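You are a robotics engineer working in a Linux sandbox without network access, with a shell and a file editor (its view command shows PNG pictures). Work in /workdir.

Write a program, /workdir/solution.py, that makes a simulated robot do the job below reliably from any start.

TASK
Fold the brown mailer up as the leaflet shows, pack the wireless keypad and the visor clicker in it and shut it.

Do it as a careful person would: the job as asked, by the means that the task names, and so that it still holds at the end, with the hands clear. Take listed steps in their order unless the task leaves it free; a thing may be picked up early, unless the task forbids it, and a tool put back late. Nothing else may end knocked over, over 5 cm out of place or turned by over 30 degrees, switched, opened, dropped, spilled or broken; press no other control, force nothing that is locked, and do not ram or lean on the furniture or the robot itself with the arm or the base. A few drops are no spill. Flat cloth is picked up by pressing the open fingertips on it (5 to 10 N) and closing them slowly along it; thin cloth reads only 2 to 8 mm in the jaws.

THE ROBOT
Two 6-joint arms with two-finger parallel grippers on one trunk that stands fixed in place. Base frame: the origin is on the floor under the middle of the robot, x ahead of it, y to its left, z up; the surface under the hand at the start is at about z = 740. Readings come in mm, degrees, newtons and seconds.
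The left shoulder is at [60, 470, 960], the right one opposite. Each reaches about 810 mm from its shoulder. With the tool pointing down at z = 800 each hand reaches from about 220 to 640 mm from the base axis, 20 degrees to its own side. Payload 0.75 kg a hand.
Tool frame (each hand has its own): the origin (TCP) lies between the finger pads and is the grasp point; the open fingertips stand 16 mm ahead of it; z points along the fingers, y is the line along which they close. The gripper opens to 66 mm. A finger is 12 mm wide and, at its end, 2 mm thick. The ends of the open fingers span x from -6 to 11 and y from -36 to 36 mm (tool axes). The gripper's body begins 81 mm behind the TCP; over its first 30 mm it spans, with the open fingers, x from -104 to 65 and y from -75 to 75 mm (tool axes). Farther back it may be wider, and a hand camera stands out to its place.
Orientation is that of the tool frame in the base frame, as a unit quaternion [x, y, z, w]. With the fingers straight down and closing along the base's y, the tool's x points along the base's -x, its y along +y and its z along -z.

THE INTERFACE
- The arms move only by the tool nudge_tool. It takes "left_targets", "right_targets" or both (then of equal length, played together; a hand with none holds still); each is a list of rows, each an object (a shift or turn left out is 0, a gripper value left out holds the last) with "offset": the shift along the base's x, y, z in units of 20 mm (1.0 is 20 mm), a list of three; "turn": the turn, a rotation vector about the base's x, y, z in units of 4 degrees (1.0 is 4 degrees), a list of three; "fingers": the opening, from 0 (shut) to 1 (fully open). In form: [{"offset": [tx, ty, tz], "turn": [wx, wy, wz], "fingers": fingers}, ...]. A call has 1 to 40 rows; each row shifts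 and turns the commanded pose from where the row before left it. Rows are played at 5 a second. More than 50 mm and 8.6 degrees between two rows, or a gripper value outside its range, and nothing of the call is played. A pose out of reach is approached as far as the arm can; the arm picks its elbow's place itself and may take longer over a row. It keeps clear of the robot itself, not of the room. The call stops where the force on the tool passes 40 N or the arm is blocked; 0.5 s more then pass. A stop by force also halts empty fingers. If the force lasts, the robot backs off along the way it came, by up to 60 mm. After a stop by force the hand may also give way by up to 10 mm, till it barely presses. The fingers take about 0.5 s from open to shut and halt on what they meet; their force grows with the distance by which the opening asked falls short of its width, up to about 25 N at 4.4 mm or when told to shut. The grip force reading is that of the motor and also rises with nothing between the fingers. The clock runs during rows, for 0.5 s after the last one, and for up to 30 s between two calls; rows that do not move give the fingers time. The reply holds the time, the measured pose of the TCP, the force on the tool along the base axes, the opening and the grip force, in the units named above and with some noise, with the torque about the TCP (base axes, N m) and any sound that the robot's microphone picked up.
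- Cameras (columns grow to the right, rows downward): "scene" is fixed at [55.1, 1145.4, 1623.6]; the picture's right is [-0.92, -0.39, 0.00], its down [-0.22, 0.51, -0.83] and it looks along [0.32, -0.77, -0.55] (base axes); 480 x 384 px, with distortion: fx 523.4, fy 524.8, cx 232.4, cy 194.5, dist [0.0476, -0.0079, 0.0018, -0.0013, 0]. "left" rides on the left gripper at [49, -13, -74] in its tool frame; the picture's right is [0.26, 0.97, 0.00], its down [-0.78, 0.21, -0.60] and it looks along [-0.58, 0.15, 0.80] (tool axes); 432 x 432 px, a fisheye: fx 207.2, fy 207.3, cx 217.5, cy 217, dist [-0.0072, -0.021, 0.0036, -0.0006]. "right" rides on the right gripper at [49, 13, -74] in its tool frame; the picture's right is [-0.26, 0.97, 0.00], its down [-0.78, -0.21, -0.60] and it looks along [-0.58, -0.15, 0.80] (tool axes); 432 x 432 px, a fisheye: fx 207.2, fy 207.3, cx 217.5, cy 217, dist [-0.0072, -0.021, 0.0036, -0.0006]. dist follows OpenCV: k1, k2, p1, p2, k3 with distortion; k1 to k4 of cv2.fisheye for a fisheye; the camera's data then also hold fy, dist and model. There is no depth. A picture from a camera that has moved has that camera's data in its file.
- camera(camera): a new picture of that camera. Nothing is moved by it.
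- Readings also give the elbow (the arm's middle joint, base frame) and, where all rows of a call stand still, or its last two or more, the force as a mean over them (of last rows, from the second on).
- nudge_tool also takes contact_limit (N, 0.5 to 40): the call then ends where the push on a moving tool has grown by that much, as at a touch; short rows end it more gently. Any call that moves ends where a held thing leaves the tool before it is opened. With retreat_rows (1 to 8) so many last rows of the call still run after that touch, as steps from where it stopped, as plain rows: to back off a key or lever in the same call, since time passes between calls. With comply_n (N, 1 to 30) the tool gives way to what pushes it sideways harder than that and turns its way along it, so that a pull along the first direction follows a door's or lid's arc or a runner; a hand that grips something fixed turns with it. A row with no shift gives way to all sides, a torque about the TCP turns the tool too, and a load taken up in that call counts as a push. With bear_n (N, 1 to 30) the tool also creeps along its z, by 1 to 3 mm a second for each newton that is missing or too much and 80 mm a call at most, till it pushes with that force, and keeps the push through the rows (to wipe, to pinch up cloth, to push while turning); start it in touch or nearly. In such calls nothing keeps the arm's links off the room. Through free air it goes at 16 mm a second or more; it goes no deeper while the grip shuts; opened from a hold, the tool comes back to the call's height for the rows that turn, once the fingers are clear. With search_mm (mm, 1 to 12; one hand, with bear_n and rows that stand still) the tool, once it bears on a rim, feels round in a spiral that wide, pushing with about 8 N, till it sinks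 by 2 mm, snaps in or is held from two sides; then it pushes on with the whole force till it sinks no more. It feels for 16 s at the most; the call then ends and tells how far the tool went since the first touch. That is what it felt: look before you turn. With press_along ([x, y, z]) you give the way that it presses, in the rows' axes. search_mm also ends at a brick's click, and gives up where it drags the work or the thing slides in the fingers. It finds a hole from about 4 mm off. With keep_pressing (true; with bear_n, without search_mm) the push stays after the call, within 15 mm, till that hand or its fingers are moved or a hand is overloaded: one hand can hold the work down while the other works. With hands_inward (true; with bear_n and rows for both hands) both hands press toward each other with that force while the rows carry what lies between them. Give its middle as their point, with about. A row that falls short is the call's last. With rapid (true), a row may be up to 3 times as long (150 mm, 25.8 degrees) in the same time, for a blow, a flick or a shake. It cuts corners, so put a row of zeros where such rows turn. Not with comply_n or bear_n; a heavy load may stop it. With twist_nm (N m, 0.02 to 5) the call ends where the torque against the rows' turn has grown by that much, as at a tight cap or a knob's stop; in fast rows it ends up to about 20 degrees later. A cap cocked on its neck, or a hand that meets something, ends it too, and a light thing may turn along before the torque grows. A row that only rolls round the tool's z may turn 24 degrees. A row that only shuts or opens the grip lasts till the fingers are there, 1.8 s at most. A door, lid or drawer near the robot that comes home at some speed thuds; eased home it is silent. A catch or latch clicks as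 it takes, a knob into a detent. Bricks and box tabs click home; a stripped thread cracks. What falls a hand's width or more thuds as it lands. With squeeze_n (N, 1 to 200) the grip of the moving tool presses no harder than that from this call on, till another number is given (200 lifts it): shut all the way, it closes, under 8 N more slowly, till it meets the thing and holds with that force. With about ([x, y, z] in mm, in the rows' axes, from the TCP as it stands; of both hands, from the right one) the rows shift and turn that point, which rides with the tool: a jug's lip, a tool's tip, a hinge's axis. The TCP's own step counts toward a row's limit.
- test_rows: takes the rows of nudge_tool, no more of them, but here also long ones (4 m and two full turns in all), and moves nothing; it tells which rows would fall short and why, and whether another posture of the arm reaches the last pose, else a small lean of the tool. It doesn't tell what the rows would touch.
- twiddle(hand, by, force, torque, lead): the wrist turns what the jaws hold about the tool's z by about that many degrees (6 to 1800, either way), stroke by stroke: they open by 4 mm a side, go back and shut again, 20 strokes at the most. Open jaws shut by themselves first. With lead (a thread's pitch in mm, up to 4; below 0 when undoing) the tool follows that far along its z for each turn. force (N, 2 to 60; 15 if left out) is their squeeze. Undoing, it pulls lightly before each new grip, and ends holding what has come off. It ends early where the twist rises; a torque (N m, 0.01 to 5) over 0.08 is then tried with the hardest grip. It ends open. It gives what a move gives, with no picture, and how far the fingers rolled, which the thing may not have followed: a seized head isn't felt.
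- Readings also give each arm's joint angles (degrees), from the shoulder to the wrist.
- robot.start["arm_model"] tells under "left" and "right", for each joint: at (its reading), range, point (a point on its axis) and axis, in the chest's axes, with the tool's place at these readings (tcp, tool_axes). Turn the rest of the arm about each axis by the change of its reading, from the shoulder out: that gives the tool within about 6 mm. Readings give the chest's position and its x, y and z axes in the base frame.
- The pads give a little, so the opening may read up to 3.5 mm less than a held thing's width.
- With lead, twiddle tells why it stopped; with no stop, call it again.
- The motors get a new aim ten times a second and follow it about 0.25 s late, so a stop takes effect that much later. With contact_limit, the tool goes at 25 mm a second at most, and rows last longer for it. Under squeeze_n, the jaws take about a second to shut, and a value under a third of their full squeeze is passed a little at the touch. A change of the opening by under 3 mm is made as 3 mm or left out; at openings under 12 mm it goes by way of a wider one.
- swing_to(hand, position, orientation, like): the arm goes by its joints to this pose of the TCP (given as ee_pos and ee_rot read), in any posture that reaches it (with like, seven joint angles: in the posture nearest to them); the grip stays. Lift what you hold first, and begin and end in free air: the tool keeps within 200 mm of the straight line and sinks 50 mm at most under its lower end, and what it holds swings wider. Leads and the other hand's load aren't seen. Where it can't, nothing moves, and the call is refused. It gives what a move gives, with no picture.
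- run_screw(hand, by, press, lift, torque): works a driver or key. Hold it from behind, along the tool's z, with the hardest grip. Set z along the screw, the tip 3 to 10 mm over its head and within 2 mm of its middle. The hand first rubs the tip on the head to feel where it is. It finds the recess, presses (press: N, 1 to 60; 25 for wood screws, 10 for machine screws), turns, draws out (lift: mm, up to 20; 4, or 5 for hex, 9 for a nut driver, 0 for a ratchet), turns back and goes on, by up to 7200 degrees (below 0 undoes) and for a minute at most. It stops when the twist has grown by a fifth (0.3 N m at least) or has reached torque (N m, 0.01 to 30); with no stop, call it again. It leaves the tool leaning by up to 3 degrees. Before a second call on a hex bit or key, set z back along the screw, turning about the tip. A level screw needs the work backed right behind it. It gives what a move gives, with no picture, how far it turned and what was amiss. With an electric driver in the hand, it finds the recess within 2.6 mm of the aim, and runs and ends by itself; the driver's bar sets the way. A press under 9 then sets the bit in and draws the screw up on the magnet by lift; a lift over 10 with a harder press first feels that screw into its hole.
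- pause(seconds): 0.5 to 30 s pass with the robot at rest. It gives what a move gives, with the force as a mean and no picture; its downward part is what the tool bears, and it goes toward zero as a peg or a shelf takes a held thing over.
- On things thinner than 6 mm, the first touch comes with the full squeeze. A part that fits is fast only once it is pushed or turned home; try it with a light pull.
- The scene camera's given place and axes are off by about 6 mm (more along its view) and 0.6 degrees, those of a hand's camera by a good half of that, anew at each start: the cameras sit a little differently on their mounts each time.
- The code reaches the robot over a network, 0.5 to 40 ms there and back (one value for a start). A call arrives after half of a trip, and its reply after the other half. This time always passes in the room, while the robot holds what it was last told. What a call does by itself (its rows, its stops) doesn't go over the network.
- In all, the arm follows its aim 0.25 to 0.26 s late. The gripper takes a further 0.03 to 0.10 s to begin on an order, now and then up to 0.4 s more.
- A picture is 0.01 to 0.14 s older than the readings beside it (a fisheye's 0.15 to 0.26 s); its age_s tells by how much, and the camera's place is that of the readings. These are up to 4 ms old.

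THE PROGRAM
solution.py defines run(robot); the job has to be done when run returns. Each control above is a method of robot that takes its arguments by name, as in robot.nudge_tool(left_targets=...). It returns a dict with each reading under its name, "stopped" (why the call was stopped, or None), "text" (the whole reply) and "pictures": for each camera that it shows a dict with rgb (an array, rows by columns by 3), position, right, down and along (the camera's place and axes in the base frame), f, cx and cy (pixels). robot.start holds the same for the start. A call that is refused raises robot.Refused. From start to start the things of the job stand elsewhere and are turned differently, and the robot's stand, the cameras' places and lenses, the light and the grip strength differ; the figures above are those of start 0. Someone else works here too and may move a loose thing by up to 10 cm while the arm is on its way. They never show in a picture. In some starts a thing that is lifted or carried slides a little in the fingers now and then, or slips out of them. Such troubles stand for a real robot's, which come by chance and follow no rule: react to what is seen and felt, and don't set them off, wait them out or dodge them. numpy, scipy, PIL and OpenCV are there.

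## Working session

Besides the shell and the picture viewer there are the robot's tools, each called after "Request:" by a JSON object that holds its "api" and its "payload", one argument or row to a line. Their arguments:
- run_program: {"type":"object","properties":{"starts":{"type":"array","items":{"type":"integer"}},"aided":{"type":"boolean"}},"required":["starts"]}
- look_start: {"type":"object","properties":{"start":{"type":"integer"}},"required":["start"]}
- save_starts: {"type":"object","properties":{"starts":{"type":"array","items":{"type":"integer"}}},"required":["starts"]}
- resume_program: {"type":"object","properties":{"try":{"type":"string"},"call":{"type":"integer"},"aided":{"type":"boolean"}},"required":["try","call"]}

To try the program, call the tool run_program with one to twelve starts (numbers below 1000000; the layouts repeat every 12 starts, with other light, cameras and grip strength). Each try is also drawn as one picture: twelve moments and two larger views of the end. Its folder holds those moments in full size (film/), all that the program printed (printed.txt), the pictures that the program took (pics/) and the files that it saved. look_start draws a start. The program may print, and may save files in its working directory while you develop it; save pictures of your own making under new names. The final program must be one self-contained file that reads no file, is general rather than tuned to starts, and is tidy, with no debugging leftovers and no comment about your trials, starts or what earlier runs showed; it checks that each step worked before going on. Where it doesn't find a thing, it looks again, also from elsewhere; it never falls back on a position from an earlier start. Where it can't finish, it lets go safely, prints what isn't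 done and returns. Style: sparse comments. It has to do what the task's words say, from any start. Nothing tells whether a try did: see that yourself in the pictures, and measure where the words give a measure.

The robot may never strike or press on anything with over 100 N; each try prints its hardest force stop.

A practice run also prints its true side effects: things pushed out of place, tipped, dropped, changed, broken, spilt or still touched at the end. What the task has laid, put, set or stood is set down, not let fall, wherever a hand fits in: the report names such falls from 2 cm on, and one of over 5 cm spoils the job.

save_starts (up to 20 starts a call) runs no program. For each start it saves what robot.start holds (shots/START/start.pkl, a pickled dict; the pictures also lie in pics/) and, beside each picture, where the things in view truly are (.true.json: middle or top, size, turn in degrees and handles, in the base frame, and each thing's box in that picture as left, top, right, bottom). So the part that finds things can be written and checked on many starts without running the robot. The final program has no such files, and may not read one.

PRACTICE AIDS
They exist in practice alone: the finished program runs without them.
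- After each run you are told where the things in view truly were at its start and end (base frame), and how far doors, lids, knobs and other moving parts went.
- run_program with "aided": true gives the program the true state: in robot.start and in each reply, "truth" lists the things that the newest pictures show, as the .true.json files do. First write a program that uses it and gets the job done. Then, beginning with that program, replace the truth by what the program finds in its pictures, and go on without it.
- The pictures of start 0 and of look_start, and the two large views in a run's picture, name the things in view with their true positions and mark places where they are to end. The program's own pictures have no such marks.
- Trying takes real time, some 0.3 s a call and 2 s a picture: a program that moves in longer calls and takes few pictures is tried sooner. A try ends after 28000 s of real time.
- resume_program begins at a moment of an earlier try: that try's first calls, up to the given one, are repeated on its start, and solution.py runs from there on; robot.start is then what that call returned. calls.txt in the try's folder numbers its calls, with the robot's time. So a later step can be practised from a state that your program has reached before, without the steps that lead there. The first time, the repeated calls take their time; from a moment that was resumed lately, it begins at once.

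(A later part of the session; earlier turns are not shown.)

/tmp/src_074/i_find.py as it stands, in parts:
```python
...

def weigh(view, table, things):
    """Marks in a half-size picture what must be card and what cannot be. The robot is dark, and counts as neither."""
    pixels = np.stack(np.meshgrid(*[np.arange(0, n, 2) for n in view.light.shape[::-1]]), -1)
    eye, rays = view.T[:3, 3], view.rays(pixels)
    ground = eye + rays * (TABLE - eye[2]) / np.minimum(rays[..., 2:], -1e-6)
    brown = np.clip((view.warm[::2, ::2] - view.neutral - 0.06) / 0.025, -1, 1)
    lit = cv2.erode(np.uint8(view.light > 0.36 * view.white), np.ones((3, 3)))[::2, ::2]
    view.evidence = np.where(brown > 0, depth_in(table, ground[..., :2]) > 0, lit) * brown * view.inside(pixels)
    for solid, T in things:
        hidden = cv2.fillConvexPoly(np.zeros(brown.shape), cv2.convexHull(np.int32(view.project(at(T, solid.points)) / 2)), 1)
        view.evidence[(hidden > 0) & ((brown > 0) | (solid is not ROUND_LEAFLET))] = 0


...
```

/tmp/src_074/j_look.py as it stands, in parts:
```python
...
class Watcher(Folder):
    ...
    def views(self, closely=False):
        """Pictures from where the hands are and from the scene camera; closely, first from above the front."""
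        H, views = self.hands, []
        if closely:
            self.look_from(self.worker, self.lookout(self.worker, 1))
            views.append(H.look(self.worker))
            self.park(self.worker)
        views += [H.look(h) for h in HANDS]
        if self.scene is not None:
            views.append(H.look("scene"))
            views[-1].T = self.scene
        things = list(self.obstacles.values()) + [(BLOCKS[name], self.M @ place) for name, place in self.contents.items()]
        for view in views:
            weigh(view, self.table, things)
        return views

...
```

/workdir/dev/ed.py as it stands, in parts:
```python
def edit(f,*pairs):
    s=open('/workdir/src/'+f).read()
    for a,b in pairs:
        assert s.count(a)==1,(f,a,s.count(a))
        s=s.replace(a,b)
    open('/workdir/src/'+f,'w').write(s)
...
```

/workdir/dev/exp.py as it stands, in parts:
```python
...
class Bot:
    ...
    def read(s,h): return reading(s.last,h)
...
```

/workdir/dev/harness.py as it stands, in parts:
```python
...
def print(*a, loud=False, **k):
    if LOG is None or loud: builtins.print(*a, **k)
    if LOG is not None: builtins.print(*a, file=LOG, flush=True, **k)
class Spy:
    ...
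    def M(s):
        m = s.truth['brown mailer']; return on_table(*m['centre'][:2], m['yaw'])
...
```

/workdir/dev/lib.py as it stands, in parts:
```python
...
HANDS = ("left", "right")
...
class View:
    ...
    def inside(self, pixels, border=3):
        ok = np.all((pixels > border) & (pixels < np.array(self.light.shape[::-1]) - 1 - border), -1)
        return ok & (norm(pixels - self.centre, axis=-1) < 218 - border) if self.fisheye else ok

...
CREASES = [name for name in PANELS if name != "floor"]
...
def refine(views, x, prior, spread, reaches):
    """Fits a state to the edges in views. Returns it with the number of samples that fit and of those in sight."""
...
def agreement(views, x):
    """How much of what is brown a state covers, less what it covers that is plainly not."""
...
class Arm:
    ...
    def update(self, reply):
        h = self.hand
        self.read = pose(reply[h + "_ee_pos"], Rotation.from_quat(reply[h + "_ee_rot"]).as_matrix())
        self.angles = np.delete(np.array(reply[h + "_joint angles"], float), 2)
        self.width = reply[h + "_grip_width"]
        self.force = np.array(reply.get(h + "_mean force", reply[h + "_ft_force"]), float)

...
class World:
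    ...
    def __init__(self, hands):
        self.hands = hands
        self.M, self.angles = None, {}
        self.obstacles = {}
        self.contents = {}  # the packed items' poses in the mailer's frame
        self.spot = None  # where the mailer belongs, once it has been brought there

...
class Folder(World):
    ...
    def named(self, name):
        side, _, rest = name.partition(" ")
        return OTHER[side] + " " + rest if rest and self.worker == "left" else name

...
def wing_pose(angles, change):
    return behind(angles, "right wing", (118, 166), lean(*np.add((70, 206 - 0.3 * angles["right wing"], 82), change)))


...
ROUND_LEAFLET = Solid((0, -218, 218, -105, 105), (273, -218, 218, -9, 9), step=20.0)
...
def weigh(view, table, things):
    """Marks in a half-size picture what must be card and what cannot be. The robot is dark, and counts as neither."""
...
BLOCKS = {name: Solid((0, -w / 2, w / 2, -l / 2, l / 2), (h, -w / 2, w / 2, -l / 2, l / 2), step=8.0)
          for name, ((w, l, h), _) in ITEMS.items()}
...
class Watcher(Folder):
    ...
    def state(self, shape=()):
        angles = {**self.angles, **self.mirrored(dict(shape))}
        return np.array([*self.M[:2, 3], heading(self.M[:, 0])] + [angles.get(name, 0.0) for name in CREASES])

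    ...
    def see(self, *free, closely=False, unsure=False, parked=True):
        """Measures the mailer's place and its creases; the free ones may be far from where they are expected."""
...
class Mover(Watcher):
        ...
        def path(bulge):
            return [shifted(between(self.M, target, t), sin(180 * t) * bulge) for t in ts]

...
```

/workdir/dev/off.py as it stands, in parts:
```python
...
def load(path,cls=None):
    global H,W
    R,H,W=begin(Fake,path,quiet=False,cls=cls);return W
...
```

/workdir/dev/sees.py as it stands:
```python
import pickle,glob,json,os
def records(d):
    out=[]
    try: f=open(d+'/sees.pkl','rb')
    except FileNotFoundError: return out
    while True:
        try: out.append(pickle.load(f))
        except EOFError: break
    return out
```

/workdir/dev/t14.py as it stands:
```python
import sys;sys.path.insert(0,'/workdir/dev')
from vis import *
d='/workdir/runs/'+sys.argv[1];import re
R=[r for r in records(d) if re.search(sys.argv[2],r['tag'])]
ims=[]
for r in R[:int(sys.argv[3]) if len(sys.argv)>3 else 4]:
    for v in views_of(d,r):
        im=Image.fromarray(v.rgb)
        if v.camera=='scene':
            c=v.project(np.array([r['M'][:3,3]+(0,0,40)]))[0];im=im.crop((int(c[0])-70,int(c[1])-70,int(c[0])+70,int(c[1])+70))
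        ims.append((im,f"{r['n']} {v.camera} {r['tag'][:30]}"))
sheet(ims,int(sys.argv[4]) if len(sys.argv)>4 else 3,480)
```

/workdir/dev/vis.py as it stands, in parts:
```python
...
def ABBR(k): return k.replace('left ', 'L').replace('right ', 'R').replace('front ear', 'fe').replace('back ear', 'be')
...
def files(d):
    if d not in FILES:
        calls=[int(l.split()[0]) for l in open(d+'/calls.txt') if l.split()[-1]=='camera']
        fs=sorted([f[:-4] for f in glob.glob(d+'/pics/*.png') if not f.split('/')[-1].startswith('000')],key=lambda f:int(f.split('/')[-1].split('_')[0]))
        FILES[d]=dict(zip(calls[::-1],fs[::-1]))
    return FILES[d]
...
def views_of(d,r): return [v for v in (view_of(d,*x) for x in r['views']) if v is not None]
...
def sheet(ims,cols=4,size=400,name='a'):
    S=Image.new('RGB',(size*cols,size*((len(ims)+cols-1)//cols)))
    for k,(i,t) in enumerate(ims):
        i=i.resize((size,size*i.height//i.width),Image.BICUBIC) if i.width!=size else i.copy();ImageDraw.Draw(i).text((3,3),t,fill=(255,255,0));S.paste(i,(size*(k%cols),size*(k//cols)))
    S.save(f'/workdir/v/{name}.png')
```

```bash
cd /workdir && cat dev/vis.py | head -60; python3 - <<'E'
import json
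for s in ('074_start107','074_start106','072_start95'):
    print(s,open(f'/workdir/runs/{s}/pics/000_scene.json').read()[:700])
E
python3 dev/t14.py 074_start107 'hold_box|^wing$' 3 3
```

```text
import sys;sys.path.insert(0,'/workdir/dev')
exec(open('/workdir/dev/lib.py').read())
from sees import *
from PIL import Image,ImageDraw
import time
np.set_printoptions(precision=1, suppress=True, linewidth=200)
def ABBR(k): return k.replace('left ', 'L').replace('right ', 'R').replace('front ear', 'fe').replace('back ear', 'be')
FILES={}
def files(d):
    if d not in FILES:
        calls=[int(l.split()[0]) for l in open(d+'/calls.txt') if l.split()[-1]=='camera']
        fs=sorted([f[:-4] for f in glob.glob(d+'/pics/*.png') if not f.split('/')[-1].startswith('000')],key=lambda f:int(f.split('/')[-1].split('_')[0]))
        FILES[d]=dict(zip(calls[::-1],fs[::-1]))
    return FILES[d]
def view_of(d,cam,n,T):
    f=files(d).get(n)
    if f is None or not f.endswith(cam): return None
    p=json.load(open(f+'.json'));p['rgb']=np.array(Image.open(f+'.png').convert('RGB'));v=View(p);v.T=T;v.camera=cam;v.n=n;return v
def views_of(d,r): return [v for v in (view_of(d,*x) for x in r['views']) if v is not None]
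def draw(v,frames,col=(0,255,0),im=None,k=1):
    im=im or Image.fromarray(v.rgb).resize((v.rgb.shape[1]*k,v.rgb.shape[0]*k),Image.BICUBIC);D=ImageDraw.Draw(im)
    if frames:
        idx=np.arange(len(RIM_PANEL));P=rim_now(frames,idx,np.zeros(len(idx)));eye=v.T[:3,3];far=norm(P-eye,axis=1)
        t,_=cast(frames,eye,unit(P-eye),-1.0)
        for x,y in ((v.project(P)[t>far-4]+.5)*k-.5): D.point((x,y),fill=col)
    return im
def sheet(ims,cols=4,size=400,name='a'):
    S=Image.new('RGB',(size*cols,size*((len(ims)+cols-1)//cols)))
    for k,(i,t) in enumerate(ims):
        i=i.resize((size,size*i.height//i.width),Image.BICUBIC) if i.width!=size else i.copy();ImageDraw.Draw(i).text((3,3),t,fill=(255,255,0));S.paste(i,(size*(k%cols),size*(k//cols)))
    S.save(f'/workdir/v/{name}.png')
074_start107 {"position": [-132.8, -5.4, 1489.6], "right": [-0.0726, -0.9974, 0.0], "down": [-0.826, 0.0602, -0.5604], "along": [0.5589, -0.0407, -0.8282], "f": 221.0, "cx": 232.4, "cy": 194.5, "fy": 221.6, "dist": [0.0476, -0.0079, 0.0018, -0.0013, 0], "model": "radial", "age_s": 0.037}
074_start106 {"position": [361.2, 371.7, 1948.8], "right": [-0.8535, -0.521, 0.0], "down": [-0.5003, 0.8195, -0.2794], "along": [0.1456, -0.2385, -0.9602], "f": 464.8, "cx": 232.4, "cy": 194.5, "fy": 466.1, "dist": [0.0476, -0.0079, 0.0018, -0.0013, 0], "model": "radial", "age_s": 0.038}
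072_start95 {"position": [-197.5, -270.9, 1600.8], "right": [0.5933, -0.805, 0.0], "down": [-0.579, -0.4268, -0.6947], "along": [0.5592, 0.4122, -0.7193], "f": 517.1, "cx": 232.4, "cy": 194.5, "fy": 518.5, "dist": [0.0476, -0.0079, 0.0018, -0.0013, 0], "model": "radial", "age_s": 0.082}
```

View /workdir/v/a.png

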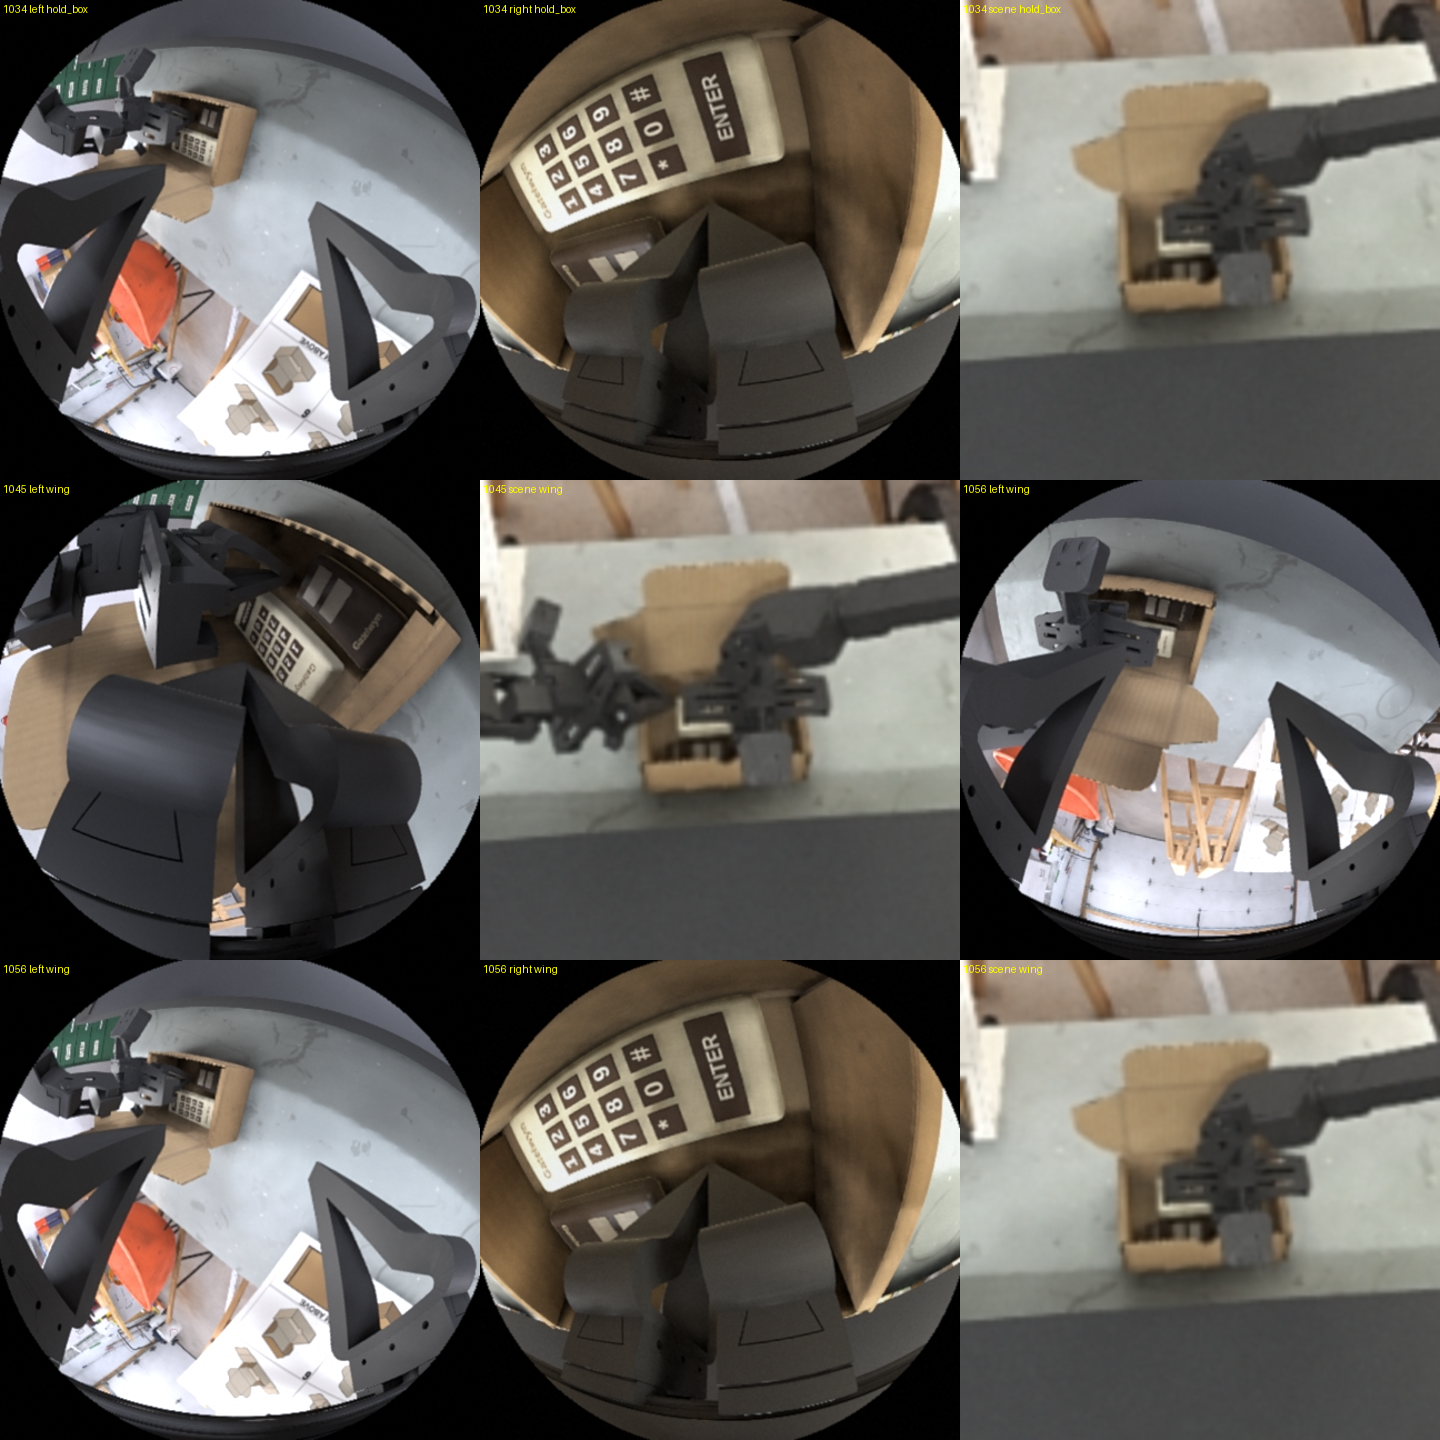

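```bash
cd /workdir && cat dev/sees.py | head -40; ls dev; cat dev/off.py | head -50
```

```text
import pickle,glob,json,os
def records(d):
    out=[]
    try: f=open(d+'/sees.pkl','rb')
    except FileNotFoundError: return out
    while True:
        try: out.append(pickle.load(f))
        except EOFError: break
    return out
__pycache__
base.py
cal1.py
cal19.pkl
cal2.py
cal55.pkl
dry.py
e1.py
e10.py
e11.py
e12.py
e13.py
e14.py
e15.py
e2.py
e3.py
e4.py
e5.py
e5_walls.py
e6.py
e7.py
e8.py
e9.py
ed.py
exp.py
ff.py
fit0.py
fk.py
fr1.py
g1.py
g2.py
harness.py
harness_old.py
hk.py
keys.py
kin.py
lg.py
lib.py
map.py
mk.py
off.py
pp.py
ps.py
r1.py
r2.py
s2.py
sd.py
sees.py
sheet.py
st.py
sv.py
t1.py
t10.py
t11.py
t12.py
t13.py
t14.py
t15.py
t16.py
t17.py
t18.py
t19.py
t2.py
t20.py
t21.py
t22.py
t23.py
t3.py
t4.py
t5.py
t6.py
t7.py
t8.py
t9.py
top.py
vis.py
vs.py
vt.py
x.py
import sys;sys.path.insert(0,'/workdir/dev')
exec(open('/workdir/dev/lib.py').read());exec(open('/workdir/dev/harness.py').read())
class Fake:
    start=pickle.load(open('/workdir/shots/55/start.pkl','rb'));Refused=Exception
H=Hands(Fake);W=Folder(H);W.M=on_table(370,-25,-90)
for h in HANDS: H[h].goal=PARK.copy()
def put(h,T,opening=0):
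    H[h].goal=H[h].solve(W.placed(T),3);H[h].opening=opening;assert H[h].goal is not None
def detail(h,steps,opening=0,touch=()):
    room=W.room(h)
    for T,st in steps:
        q=H[h].solve(W.placed(T),3)
        if q is None: print(st,'unreachable',H[h].postures(W.placed(T))[:1]);continue
        P=arm_parts(H[h],q,opening);F=W.frames(**st)
        g={n:(gap_to(P[:2],at(F[n],CARD_POINTS[n])),gap_to(P[2:],at(F[n],CARD_POINTS[n]))) for n in PANELS}
        print({ABBR(k):round(v) for k,v in st.items()},'room %.0f'%room(P),'q',q.round(),' '.join(f'{ABBR(n)}:{a:.0f}/{b:.0f}' for n,(a,b) in g.items() if min(a,b)<14))
def rank(h,options,plan,opening=0,touch=(),n=8):
    room=W.room(h);r=sorted([(W.rate(h,plan(o),opening,touch,room),i,o) for i,o in enumerate(options)],key=lambda t:(-t[0],t[1]))
    print(h,' '.join(f'{o}:{g:.0f}' for g,i,o in r[:n]));return r[0][2]
from itertools import product
from scipy.optimize import differential_evolution as de
W.M=on_table(378,-25,-90)
def hold_pose(x,y,t,hd,ro,z=3.): return tip_against(np.array([x,y,z]),-UP,lean(t,hd,ro))
def design(bounds,make,holder='left',it=20,pop=8,cost=lambda v:0,cap=16):
    """make(v) -> (holder pose, holder touch, [(steps, opening, touch)...])"""
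    h=OTHER[holder]
    def score(v,show=False):
        T,ht,strokes=make(v);H[h].goal=PARK;g=30
        if T is not None:
            states=[(T,st) for steps,_,_ in strokes for _,st in steps]
            g=W.rate(holder,states,0,ht)
            if show: detail(holder,[states[0],states[-1]])
            if g<-50: return 100
            put(holder,T)
        else: H[holder].goal=PARK
        for steps,w,touch in strokes:
            g=min(g,W.rate(h,steps,w,touch))
            if show: detail(h,steps,w)
        return -max(min(g,cap+.1*(g-cap)),-90)+cost(v)
    r=de(score,bounds,maxiter=it,popsize=pop,seed=1,polish=False,tol=0);print('best',r.x.round(),round(-r.fun,1));score(r.x,True);return r.x
def load(path,cls=None):
    global H,W
    R,H,W=begin(Fake,path,quiet=False,cls=cls);return W
def here(h,opening=None):
    detail(h,[(W.planned(H[h].target),{})],H[h].opening if opening is None else opening)
```

```bash
cd /workdir && cat > dev/rv.py <<'E'
# offline replay of see(): import and use replay(d, r)
import sys;sys.path.insert(0,'/workdir/dev')
from vis import *
import re
class Off(Job):
    def __init__(s): pass
    def park(s,*a): pass
    def views(s,closely=False):
        things=list(s.obstacles.values())+[(BLOCKS[n],s.M@p) for n,p in s.contents.items()]
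        for v in s.V: weigh(v,s.table,things)
        return s.V
def world(d,r,prev=None):
    C=pickle.load(open(f"{d}/m/{r['n']}.pkl",'rb'));W=Off();W.__dict__.update(C['world'])
    W.hands={h:type('A',(),dict(push=np.ones(3)))() for h in HANDS}
    W.M,W.angles,W.worker=r['M'],dict(r['angles']),r['worker'];W.contents=r['contents'];W.obstacles={k:(BLOCKS.get(k,ROUND_LEAFLET),T) for k,T in r['obstacles'].items()}
    W.V=views_of(d,r)
    if prev is not None: W.measured=dict(prev['got'][1])
    return W
def sees(d): return [r for r in records(d) if 'got' in r]
def truth(r): return r['stale']
E
cat > dev/t24.py <<'E'
from rv import *
d='/workdir/runs/074_start107'
for r in sees(d):
    if r['n'] in (1034,1056):
        W=world(d,r);V=W.views();print(r['n'],r['tag'],r['free'],{ABBR(k):round(a) for k,a in r['angles'].items() if 'lid' in k or 'wing' in k})
        for lid,wing in ((0,0),(6,0),(20,0),(45,0),(0,90),(45,90)):
            x=W.state({'lid':lid,'right wing':wing});sp=np.r_[5,5,2.5,np.full(len(CREASES),3.)]
            y,g,s=refine(V,x,x,sp,(12,8,5,3,2))
            print(lid,wing,[round(agreement([v],y)) for v in V],g,s,round(y[3+CREASES.index('lid')]),round(y[3+CREASES.index('left wing')]))
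        sheet([(Image.fromarray(np.uint8(127+127*v.evidence)).convert('RGB'),v.camera) for v in V],4,400)
E
cd dev && timeout 100 python3 t24.py
```

```text
1034 hold_box ['lid', 'left wing'] {'lid': 2, 'Lwing': 0, 'Rwing': -1}
0 0 [1223, 2634, 289] 724 935 2 0
6 0 [1223, 2634, 289] 722 934 4 0
20 0 [994, 2634, 200] 616 904 19 -2
45 0 [533, 4981, 34] 463 647 45 1
0 90 [970, 2634, 258] 680 916 2 90
45 90 [535, 4925, 51] 438 599 46 90
1056 wing ['left wing', 'lid'] {'lid': 45, 'Lwing': 90, 'Rwing': -1}
0 0 [2247, 1167, 2745, 285] 884 1163 4 0
6 0 [2244, 1150, 2745, 288] 890 1160 5 0
20 0 [2249, 1156, 2745, 289] 884 1162 9 1
45 0 [723, 473, 5356, 45] 640 841 44 -1
0 90 [1895, 924, 2745, 253] 825 1134 2 90
45 90 [766, 479, 5356, 51] 622 813 44 91
```

View /workdir/v/a.png

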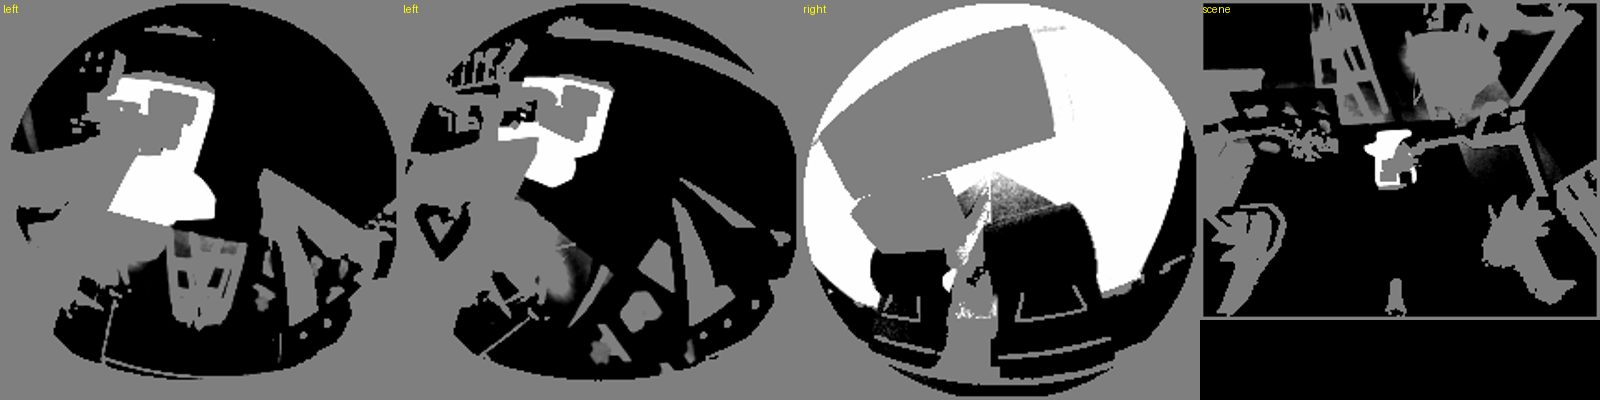

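```bash
cd /workdir && cat > dev/reg.py <<'E'
# usage: reg.py name runs(comma) part nparts [tagregex] ; replays see() with the current lib and stores results
from rv import *
name,runs,part,n=sys.argv[1],sys.argv[2].split(','),int(sys.argv[3]),int(sys.argv[4]);pat=sys.argv[5] if len(sys.argv)>5 else '.'
ds=[d for run in runs for d in sorted(glob.glob(f'/workdir/runs/{int(run):03d}_start*'))][part::n];out={}
for d in ds:
    prev=None
    for r in sees(d):
        if re.search(pat,r['tag']) and r['trueM'] is not None:
            try: W=world(d,r,prev)
            except FileNotFoundError: continue
            if len(W.V)==len(r['views']):
                t=time.process_time()
                try: W.see(*[W.named(f) for f in r['free']],**r['kw']);err=False
                except Trouble: err=True
                out[d.split('/')[-1],r['n']]=dict(tag=r['tag'],free=r['free'],true=r['true'],stale=r['stale'],trueM=r['trueM'],M=W.M,angles=W.angles,old=r['got'],oldshare=r['share'],share=W.share,err=err,t=time.process_time()-t,prior=r['angles'])
        prev=r
pickle.dump(out,open(f'/tmp/reg_{name}_{part}.pkl','wb'))
E
cat > dev/cmp.py <<'E'
import sys,glob,pickle,numpy as np
def ABBR(k): return k.replace('left ', 'L').replace('right ', 'R').replace('front ear', 'fe').replace('back ear', 'be')
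def load(n):
    o={}
    for f in glob.glob(f'/tmp/reg_{n}_*.pkl'): o.update(pickle.load(open(f,'rb')))
    return o
def errs(r,M,A):
    e={}
    for k,a in r['true'].items():
        if k not in r['free']: continue
        s=k.split()[-1]
        if s=='top': 
            j=k.replace('top','inner')
            if j in r['true']: e[k+'+']=A[k]+A[j]-a-r['true'][j]
        elif s!='inner': e[k]=A[k]-a
    D=np.linalg.inv(r['trueM'])@M;e['mm']=np.hypot(*D[:2,3]);e['yaw']=np.degrees(np.arctan2(D[1,0],D[0,0]))
    return e
lim=lambda k: {'mm':5,'yaw':2.5}.get(k,22 if k.endswith('+') else 15 if 'ear' in k else 8)
B=load(sys.argv[1]);A=load(sys.argv[2]) if len(sys.argv)>2 else None;S={};n=[0,0]
for key,r in sorted(B.items()):
    if A is not None and key not in A: continue
    a=errs(r,*(r['old'] if A is None else (A[key]['M'],A[key]['angles'])));b=errs(r,r['M'],r['angles'])
    for k in b: S.setdefault(k.replace('left ','').replace('right ',''),[]).append((a[k],b[k]))
    bad=[k for k in b if max(abs(a[k]),abs(b[k]))>lim(k)]
    n[0]+=any(abs(a[k])>lim(k) for k in a);n[1]+=any(abs(b[k])>lim(k) for k in b)
    if any(abs(a[k]-b[k])>lim(k)/2 or abs(b[k])>2*lim(k) for k in bad): print(*key,r['tag'],' '.join(f'{ABBR(k)} {a[k]:.0f}->{b[k]:.0f}' for k in bad),f"{r['share']:.2f}")
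print('bad',n,'of',len(B),'cpu',round(sum(r['t'] for r in B.values())))
for k,v in S.items(): v=np.abs(v);print(f'{k:10s} n={len(v):4d} median {np.median(v,0).round(1)} p95 {np.percentile(v,95,axis=0).round(1)} max {v.max(0).round(0)}')
E
python3 - <<'E'
exec(open('dev/ed.py').read())
edit('j_look.py',("            weigh(view, self.table, things)\n","            weigh(view, self.table, things, self.M[:3, 3])\n"))
edit('i_find.py',("def weigh(view, table, things):","def weigh(view, table, things, middle):"),
("lit) * brown * view.inside(pixels)\n","lit) * brown * view.inside(pixels)\n    view.evidence *= min(norm(middle - eye) / view.focus[0] / 1.4, 1.2) ** 2  # a view from close by is not to outweigh the others\n"))
E
sed -i 's/weigh(v,s.table,things)/weigh(v,s.table,things,s.M[:3,3])/' dev/rv.py; python3 dev/mk.py dev/x.py; cd dev; (OMP_NUM_THREADS=1 timeout 560 python3 reg.py w 72,74 0 2 & OMP_NUM_THREADS=1 timeout 560 python3 reg.py w 72,74 1 2; wait); python3 cmp.py w
```

```text
072_start87 508 ear front 18->0 0.68
072_start91 932 recover Rtop+ -117->-118 mm 7->6 0.52
072_start92 640 ear front 10->1 0.78
072_start94 726 raise_side Router -10->0 0.72
072_start94 1158 recover Lwing -22->-22 0.69
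072_start94 1176 hold_box Lwing -20->-20 0.66
074_start101 534 ear front 9->1 0.80
074_start105 1095 side_wall Ltop+ -30->8 0.74
074_start107 518 ear front 11->0 0.70
074_start107 726 ear front 9->34 0.72
074_start107 1034 hold_box Lwing 10->0 lid 45->3 0.76
074_start107 1056 wing Lwing 92->3 lid 46->6 0.73
074_start99 1314 check_wings tuck -19->-2 0.76
bad [27, 19] of 1293 cpu 679
mm         n=1293 median [0.8 0.8] p95 [2.1 2.1] max [7. 6.]
yaw        n=1293 median [0.3 0.3] p95 [0.8 0.8] max [2. 2.]
back ear   n= 295 median [1. 1.] p95 [3.2 3.2] max [5. 5.]
back       n= 258 median [0.6 0.6] p95 [2.6 2.6] max [7. 7.]
front      n= 170 median [0.7 0.7] p95 [8.4 6.1] max [18. 34.]
front ear  n= 170 median [1.2 1.1] p95 [4.6 4.5] max [15. 15.]
outer      n= 280 median [0.9 0.9] p95 [4.1 3.8] max [16. 16.]
top+       n= 118 median [3.9 3.9] p95 [10.4 10. ] max [117. 118.]
lid        n= 176 median [2. 2.] p95 [6.2 5.8] max [46. 11.]
wing       n=  50 median [2.1 2. ] p95 [15.8  4.1] max [92. 22.]
tuck       n=  64 median [2.3 2.4] p95 [10.9  6.2] max [19. 15.]
```

```bash
cd /workdir && cat > dev/t25.py <<'E'
# t25.py RUN first last : sheet of all pictures between two calls
import sys;sys.path.insert(0,'/workdir/dev')
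from vis import *
d='/workdir/runs/'+sys.argv[1];a,b=int(sys.argv[2]),int(sys.argv[3]);F=files(d)
sheet([(Image.open(F[n]+'.png').convert('RGB'),f'{n} '+F[n].split('_')[-1]) for n in sorted(F) if a<=n<=b][:12],int(sys.argv[4]) if len(sys.argv)>4 else 4,400)
E
python3 dev/t25.py 074_start105 1143 1175; sed -n '/^114[3-9] /p;/^115[0-9] /p' runs/074_start105/forces.txt | cut -c1-220
```

```text
1143 1758 nudge l [304.8 228.6 969.9] F [ 3.9 -1.4 -0.7] 4 w 66.0 | [ 304.7 -241.2  969.4] F [ 4.4  1.9 -0.8] 5 w 65.6 put_in>pick>grip>send>play
1144 1764 nudge l [302.4 347.1 830.8] F [ 1.3 -0.1  4.3] 4 w 66.0 | [ 304.5 -241.3  969.8] F [ 2.6  0.8 -1.3] 3 w 65.6 pick>travel>run>send>play
1145 1765 nudge l [300.8 346.5 830.7] F [ 0.2  0.4 -0.4] 1 w 66.0 | [ 304.5 -241.3  969.9] F [ 3.2  0.7 -1.6] 4 w 65.6 put_in>pick>settle>send>play
1147 1767 nudge l [301.  346.3 789.1] F [ 1.1 -0.9  4.2] 4 w 66.0 | [ 304.4 -241.3  970. ] F [ 2.9  0.5 -1.1] 3 w 65.6 move>follow>run>send>play
1148 1768 nudge l [300.5 348.7 786.9] F [-1.1 -0.3  2.7] 3 w 66.0 | [ 304.4 -241.2  970.1] F [ 1.7  1.2 -1.1] 2 w 65.6 put_in>pick>settle>send>play
1149 1768 nudge l [300.2 348.9 787. ] F [ 0.3  0.4 -1. ] 1 w 66.0 | [ 304.4 -241.2  970.1] F [ 2.3  0.5 -0.8] 2 w 65.6 put_in>pick>settle>send>play
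1150 1770 nudge l [300.6 349.6 766. ] F [ 0.8 -0.5  4.1] 4 w 66.0 | [ 304.4 -241.2  970.2] F [ 2.6  0.5 -2.2] 3 w 65.6 move>follow>run>send>play
1151 1770 nudge l [300.6 349.5 765.7] F [ 3.2 -1.3  0. ] 3 w 66.0 | [ 304.3 -241.2  970.3] F [ 2.6  0.6 -2.1] 3 w 65.6 put_in>pick>settle>send>play
1152 1772 nudge l [300.6 349.5 765.6] F [ 2.3  0.  -0.5] 2 w 0.0 | [ 304.4 -241.1  970.5] F [ 2.9  1.  -1.2] 3 w 65.6 put_in>pick>grip>send>play
1153 1773 nudge l [298.7 350.3 776.2] F [-1.1  0.7 -5.7] 6 w 0.0 | [ 304.4 -241.1  970.6] F [ 2.5  0.  -2.1] 3 w 65.6 move>follow>run>send>play
1154 1774 nudge l [300.9 349.7 765.5] F [ 1.6 -1.4  3.4] 4 w 0.0 | [ 304.4 -241.1  970.7] F [ 2.   0.4 -0.9] 2 w 65.6 move>follow>run>send>play
1155 1776 nudge l [300.4 350.  764.5] F [-0.2 -0.6  2.6] 3 w 65.6 | [ 304.4 -241.1  970.8] F [ 2.6  1.1 -2. ] 3 w 65.6 put_in>pick>grip>send>play
1156 1777 nudge l [299.6 347.7 813.8] F [ 1.6 -0.2 -5.8] 6 w 65.6 | [ 304.3 -241.1  970.9] F [ 0.9  1.7 -1.4] 2 w 65.6 move>follow>run>send>play
1157 1779 nudge l [300.4 347.6 814.3] F [ 2.4 -0.5 -4.7] 5 w 65.6 | [ 304.3 -241.1  970.9] F [ 1.   0.9 -1. ] 2 w 65.6 put_in>pick>grip>send>play
1158 1780 nudge l [299.2 347.8 828. ] F [ 1.1  0.  -5.6] 6 w 65.6 | [ 304.3 -241.1  971. ] F [ 1.5  0.2 -0.7] 2 w 65.6 pick>travel>run>send>play
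1159 1781 nudge l [299.5 346.9 830.7] F [ 0.1 -0.1 -5.7] 6 w 65.6 | [ 304.3 -241.1  971. ] F [ 1.4 -0.1 -1.5] 2 w 65.6 put_in>pick>settle>send>play
```

View /workdir/v/a.png

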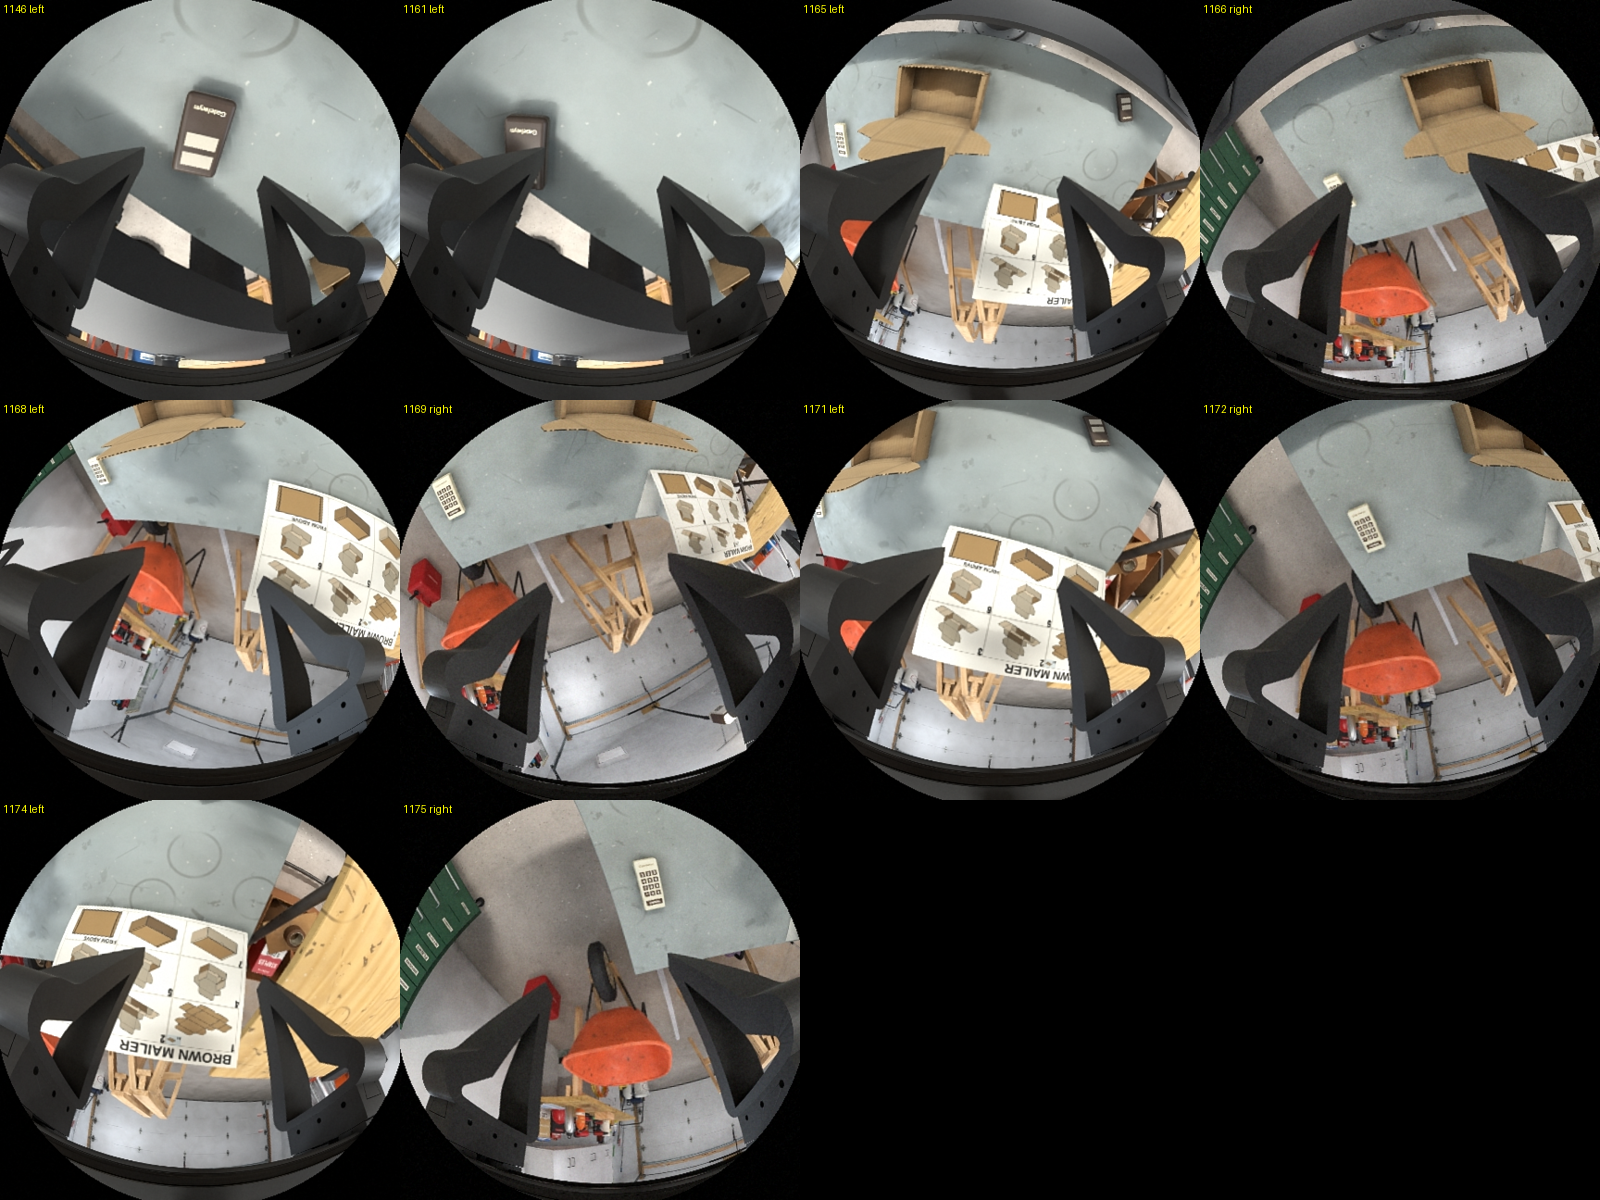

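```bash
cd /workdir && grep -h "^item keypad" runs/07[24]_start*/log.txt | awk '{print $NF}' | sort -n | uniq -c | tr '\n' ';'; echo; grep -h "^item clicker" runs/07[24]_start*/log.txt | awk '{print $NF}' | sort -n | uniq -c | tr '\n' ';'; echo; for f in runs/07[24]_start*/log.txt; do awk -v f=$f '/^item keypad/{ if ($NF<0.75) print f, $0, "   PREV", p; p=$0}' $f; done | cut -c6-160
```

```text
      1 0.13;      1 0.27;      1 0.28;      2 0.31;      2 0.32;      4 0.33;      1 0.34;      2 0.37;      1 0.38;      1 0.4;      1 0.41;      1 0.42;      2 0.44;      1 0.45;      1 0.46;      1 0.47;      1 0.48;      1 0.49;      4 0.5;      3 0.51;      5 0.53;      3 0.54;      3 0.57;      2 0.59;      1 0.6;      3 0.64;      1 0.65;      1 0.66;      1 0.74;      1 0.77;      1 0.79;      2 0.8;      4 0.81;      6 0.82;      8 0.83;      4 0.84;      6 0.85;      4 0.86;      5 0.87;      5 0.88;      6 0.89;      9 0.9;      4 0.91;      8 0.92;     12 0.93;     10 0.94;      8 0.95;     17 0.96;     38 0.97;      2 0.98;
      1 0.0;      1 0.34;      1 0.35;      1 0.38;      2 0.42;      3 0.43;      4 0.44;      1 0.45;      1 0.47;      2 0.48;      2 0.49;      2 0.5;      5 0.51;      8 0.52;      8 0.53;      1 0.54;      2 0.55;      2 0.65;      2 0.68;      2 0.69;      2 0.7;      1 0.82;      2 0.83;      4 0.84;      1 0.86;      5 0.87;      6 0.88;     15 0.89;      5 0.9;      8 0.91;      9 0.92;      6 0.93;     11 0.94;     20 0.95;     30 0.96;     44 0.97;     17 0.98;
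072_start84/log.txt item keypad [ 618.7 -360.7    0.2] 0.59    PREV item keypad [ 543.7 -344.6   -0. ] 0.97
072_start85/log.txt item keypad [ 373.2 -373.6 -188.4] 0.13    PREV item keypad [ 247.5 -276.5 -182.2] 0.86
072_start85/log.txt item keypad [ 354.7 -215.6  -20.8] 0.41    PREV item keypad [ 373.2 -373.6 -188.4] 0.13
072_start85/log.txt item keypad [ 317.9 -377.6 -151.5] 0.53    PREV item keypad [ 273.1 -305.1 -182.4] 0.97
072_start85/log.txt item keypad [ 318.  -377.6 -151.5] 0.53    PREV item keypad [ 317.9 -377.6 -151.5] 0.53
072_start85/log.txt item keypad [ 317.9 -377.4 -151.5] 0.53    PREV item keypad [ 318.  -377.6 -151.5] 0.53
072_start86/log.txt item keypad [ 425.9 -309.8 -155.7] 0.5    PREV item keypad [ 360.8 -283.6 -157.1] 0.95
072_start86/log.txt item keypad [324.3  -6.  149.9] 0.33    PREV item keypad [ 420.9 -345.7   29.6] 0.96
072_start86/log.txt item keypad [348.2  33.5 -91.4] 0.32    PREV item keypad [324.3  -6.  149.9] 0.33
072_start86/log.txt item keypad [ 340.6 -102.    93.9] 0.32    PREV item keypad [348.2  33.5 -91.4] 0.32
072_start86/log.txt item keypad [340.3 -57.8  99.8] 0.28    PREV item keypad [ 340.6 -102.    93.9] 0.32
072_start86/log.txt item keypad [ 350.3  -63.2 -180.1] 0.37    PREV item keypad [340.3 -57.8  99.8] 0.28
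072_start86/log.txt item keypad [347.7  33.  -92.7] 0.31    PREV item keypad [ 350.3  -63.2 -180.1] 0.37
072_start86/log.txt item keypad [ 340.  -102.7   93.9] 0.33    PREV item keypad [347.7  33.  -92.7] 0.31
072_start86/log.txt item keypad [339.8 -57.6 100. ] 0.27    PREV item keypad [ 340.  -102.7   93.9] 0.33
072_start87/log.txt item keypad [ 362.4 -358.5 -100.9] 0.53    PREV item keypad [ 284.  -343.3   79.3] 0.89
072_start87/log.txt item keypad [ 362.4 -358.8 -101.2] 0.54    PREV item keypad [ 362.4 -358.5 -100.9] 0.53
072_start87/log.txt item keypad [ 362.6 -358.6 -101.2] 0.53    PREV item keypad [ 362.4 -358.8 -101.2] 0.54
072_start87/log.txt item keypad [ 362.6 -358.4 -100.9] 0.54    PREV item keypad [ 362.6 -358.6 -101.2] 0.53
072_start88/log.txt item keypad [ 555.4 -249.7    0.3] 0.65    PREV item keypad [ 419.2 -180.4   26.1] 0.97
072_start88/log.txt item keypad [ 555.3 -249.7    0.3] 0.64    PREV item keypad [ 555.4 -249.7    0.3] 0.65
072_start88/log.txt item keypad [ 555.  -249.7    0.2] 0.64    PREV item keypad [ 555.3 -249.7    0.3] 0.64
072_start89/log.txt item keypad [ 556.  -239.6    0. ] 0.5    PREV item keypad [ 469.8 -180.8 -104.5] 0.95
072_start89/log.txt item keypad [ 561.1 -165.4 -204.3] 0.34    PREV item keypad [ 556.  -239.6    0. ] 0.5
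072_start89/log.txt item keypad [ 556.2 -239.3    0.3] 0.48    PREV item keypad [ 561.1 -165.4 -204.3] 0.34
072_start92/log.txt item keypad [ 384.5 -278.8 -178.7] 0.33    PREV item keypad [ 423.6 -109.6 -138.7] 0.97
072_start92/log.txt item keypad [ 380.7 -278.3 -179.4] 0.33    PREV item keypad [ 384.5 -278.8 -178.7] 0.33
072_start92/log.txt item keypad [ 386.7 -277.6 -178.7] 0.31    PREV item keypad [ 380.7 -278.3 -179.4] 0.33
072_start95/log.txt item keypad [ 556.5 -251.2    0.1] 0.66    PREV item keypad [ 449.2 -162.    42.7] 0.96
072_start95/log.txt item keypad [ 556.6 -251.    -0.2] 0.59    PREV item keypad [ 556.5 -251.2    0.1] 0.66
072_start95/log.txt item keypad [ 556.5 -250.8   -0.1] 0.6    PREV item keypad [ 556.6 -251.    -0.2] 0.59
074_start101/log.txt item keypad [ 555.9 -238.4   -0.4] 0.49    PREV item keypad [ 469.1 -179.8 -104.8] 0.97
074_start101/log.txt item keypad [ 556.  -238.1   -0.1] 0.54    PREV item keypad [ 555.9 -238.4   -0.4] 0.49
074_start101/log.txt item keypad [ 481.7 -272.    93.8] 0.37    PREV item keypad [ 556.  -238.1   -0.1] 0.54
074_start104/log.txt item keypad [ 701.5 -263.7    5.5] 0.45    PREV item keypad [ 423.7 -109.  -138.8] 0.97
074_start104/log.txt item keypad [ 699.7 -264.3    4.5] 0.46    PREV item keypad [ 701.5 -263.7    5.5] 0.45
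074_start104/log.txt item keypad [ 708.4 -263.5    6.3] 0.47    PREV item keypad [ 699.7 -264.3    4.5] 0.46
074_start107/log.txt item keypad [ 555.3 -315.8 -179.7] 0.57    PREV item keypad [ 450.5 -162.7   42.6] 0.98
074_start107/log.txt item keypad [ 554.8 -315.8 -180.3] 0.57    PREV item keypad [ 555.3 -315.8 -179.7] 0.57
074_start107/log.txt item keypad [ 554.9 -315.8 -180.1] 0.57    PREV item keypad [ 554.8 -315.8 -180.3] 0.57
074_start97/log.txt item keypad [ 316.3 -309.3  -95.9] 0.38    PREV item keypad [ 247.2 -276.5 -181.9] 0.84
074_start97/log.txt item keypad [ 329.6 -198.1  -16.8] 0.4    PREV item keypad [ 316.3 -309.3  -95.9] 0.38
074_start97/log.txt item keypad [ 356.6 -217.   -11.7] 0.44    PREV item keypad [ 329.6 -198.1  -16.8] 0.4
074_start97/log.txt item keypad [ 356.3 -235.1  172.1] 0.44    PREV item keypad [ 356.6 -217.   -11.7] 0.44
074_start97/log.txt item keypad [ 360.4 -234.6  173.3] 0.42    PREV item keypad [ 356.3 -235.1  172.1] 0.44
074_start98/log.txt item keypad [ 424.6 -328.7 -152.8] 0.64    PREV item keypad [ 362.7 -283.5 -156.8] 0.96
074_start99/log.txt item keypad [ 283.7 -345.5   79.7] 0.74    PREV 
074_start99/log.txt item keypad [ 361.6 -359.3 -101.8] 0.5    PREV item keypad [ 283.7 -345.5   79.7] 0.74
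074_start99/log.txt item keypad [ 361.7 -359.1 -101.7] 0.5    PREV item keypad [ 361.6 -359.3 -101.8] 0.5
074_start99/log.txt item keypad [ 361.6 -358.8 -101.3] 0.51    PREV item keypad [ 361.7 -359.1 -101.7] 0.5
074_start99/log.txt item keypad [ 361.8 -359.1 -101.6] 0.51    PREV item keypad [ 361.6 -358.8 -101.3] 0.51
074_start99/log.txt item keypad [ 361.6 -358.8 -101.7] 0.51    PREV item keypad [ 361.8 -359.1 -101.6] 0.51
```

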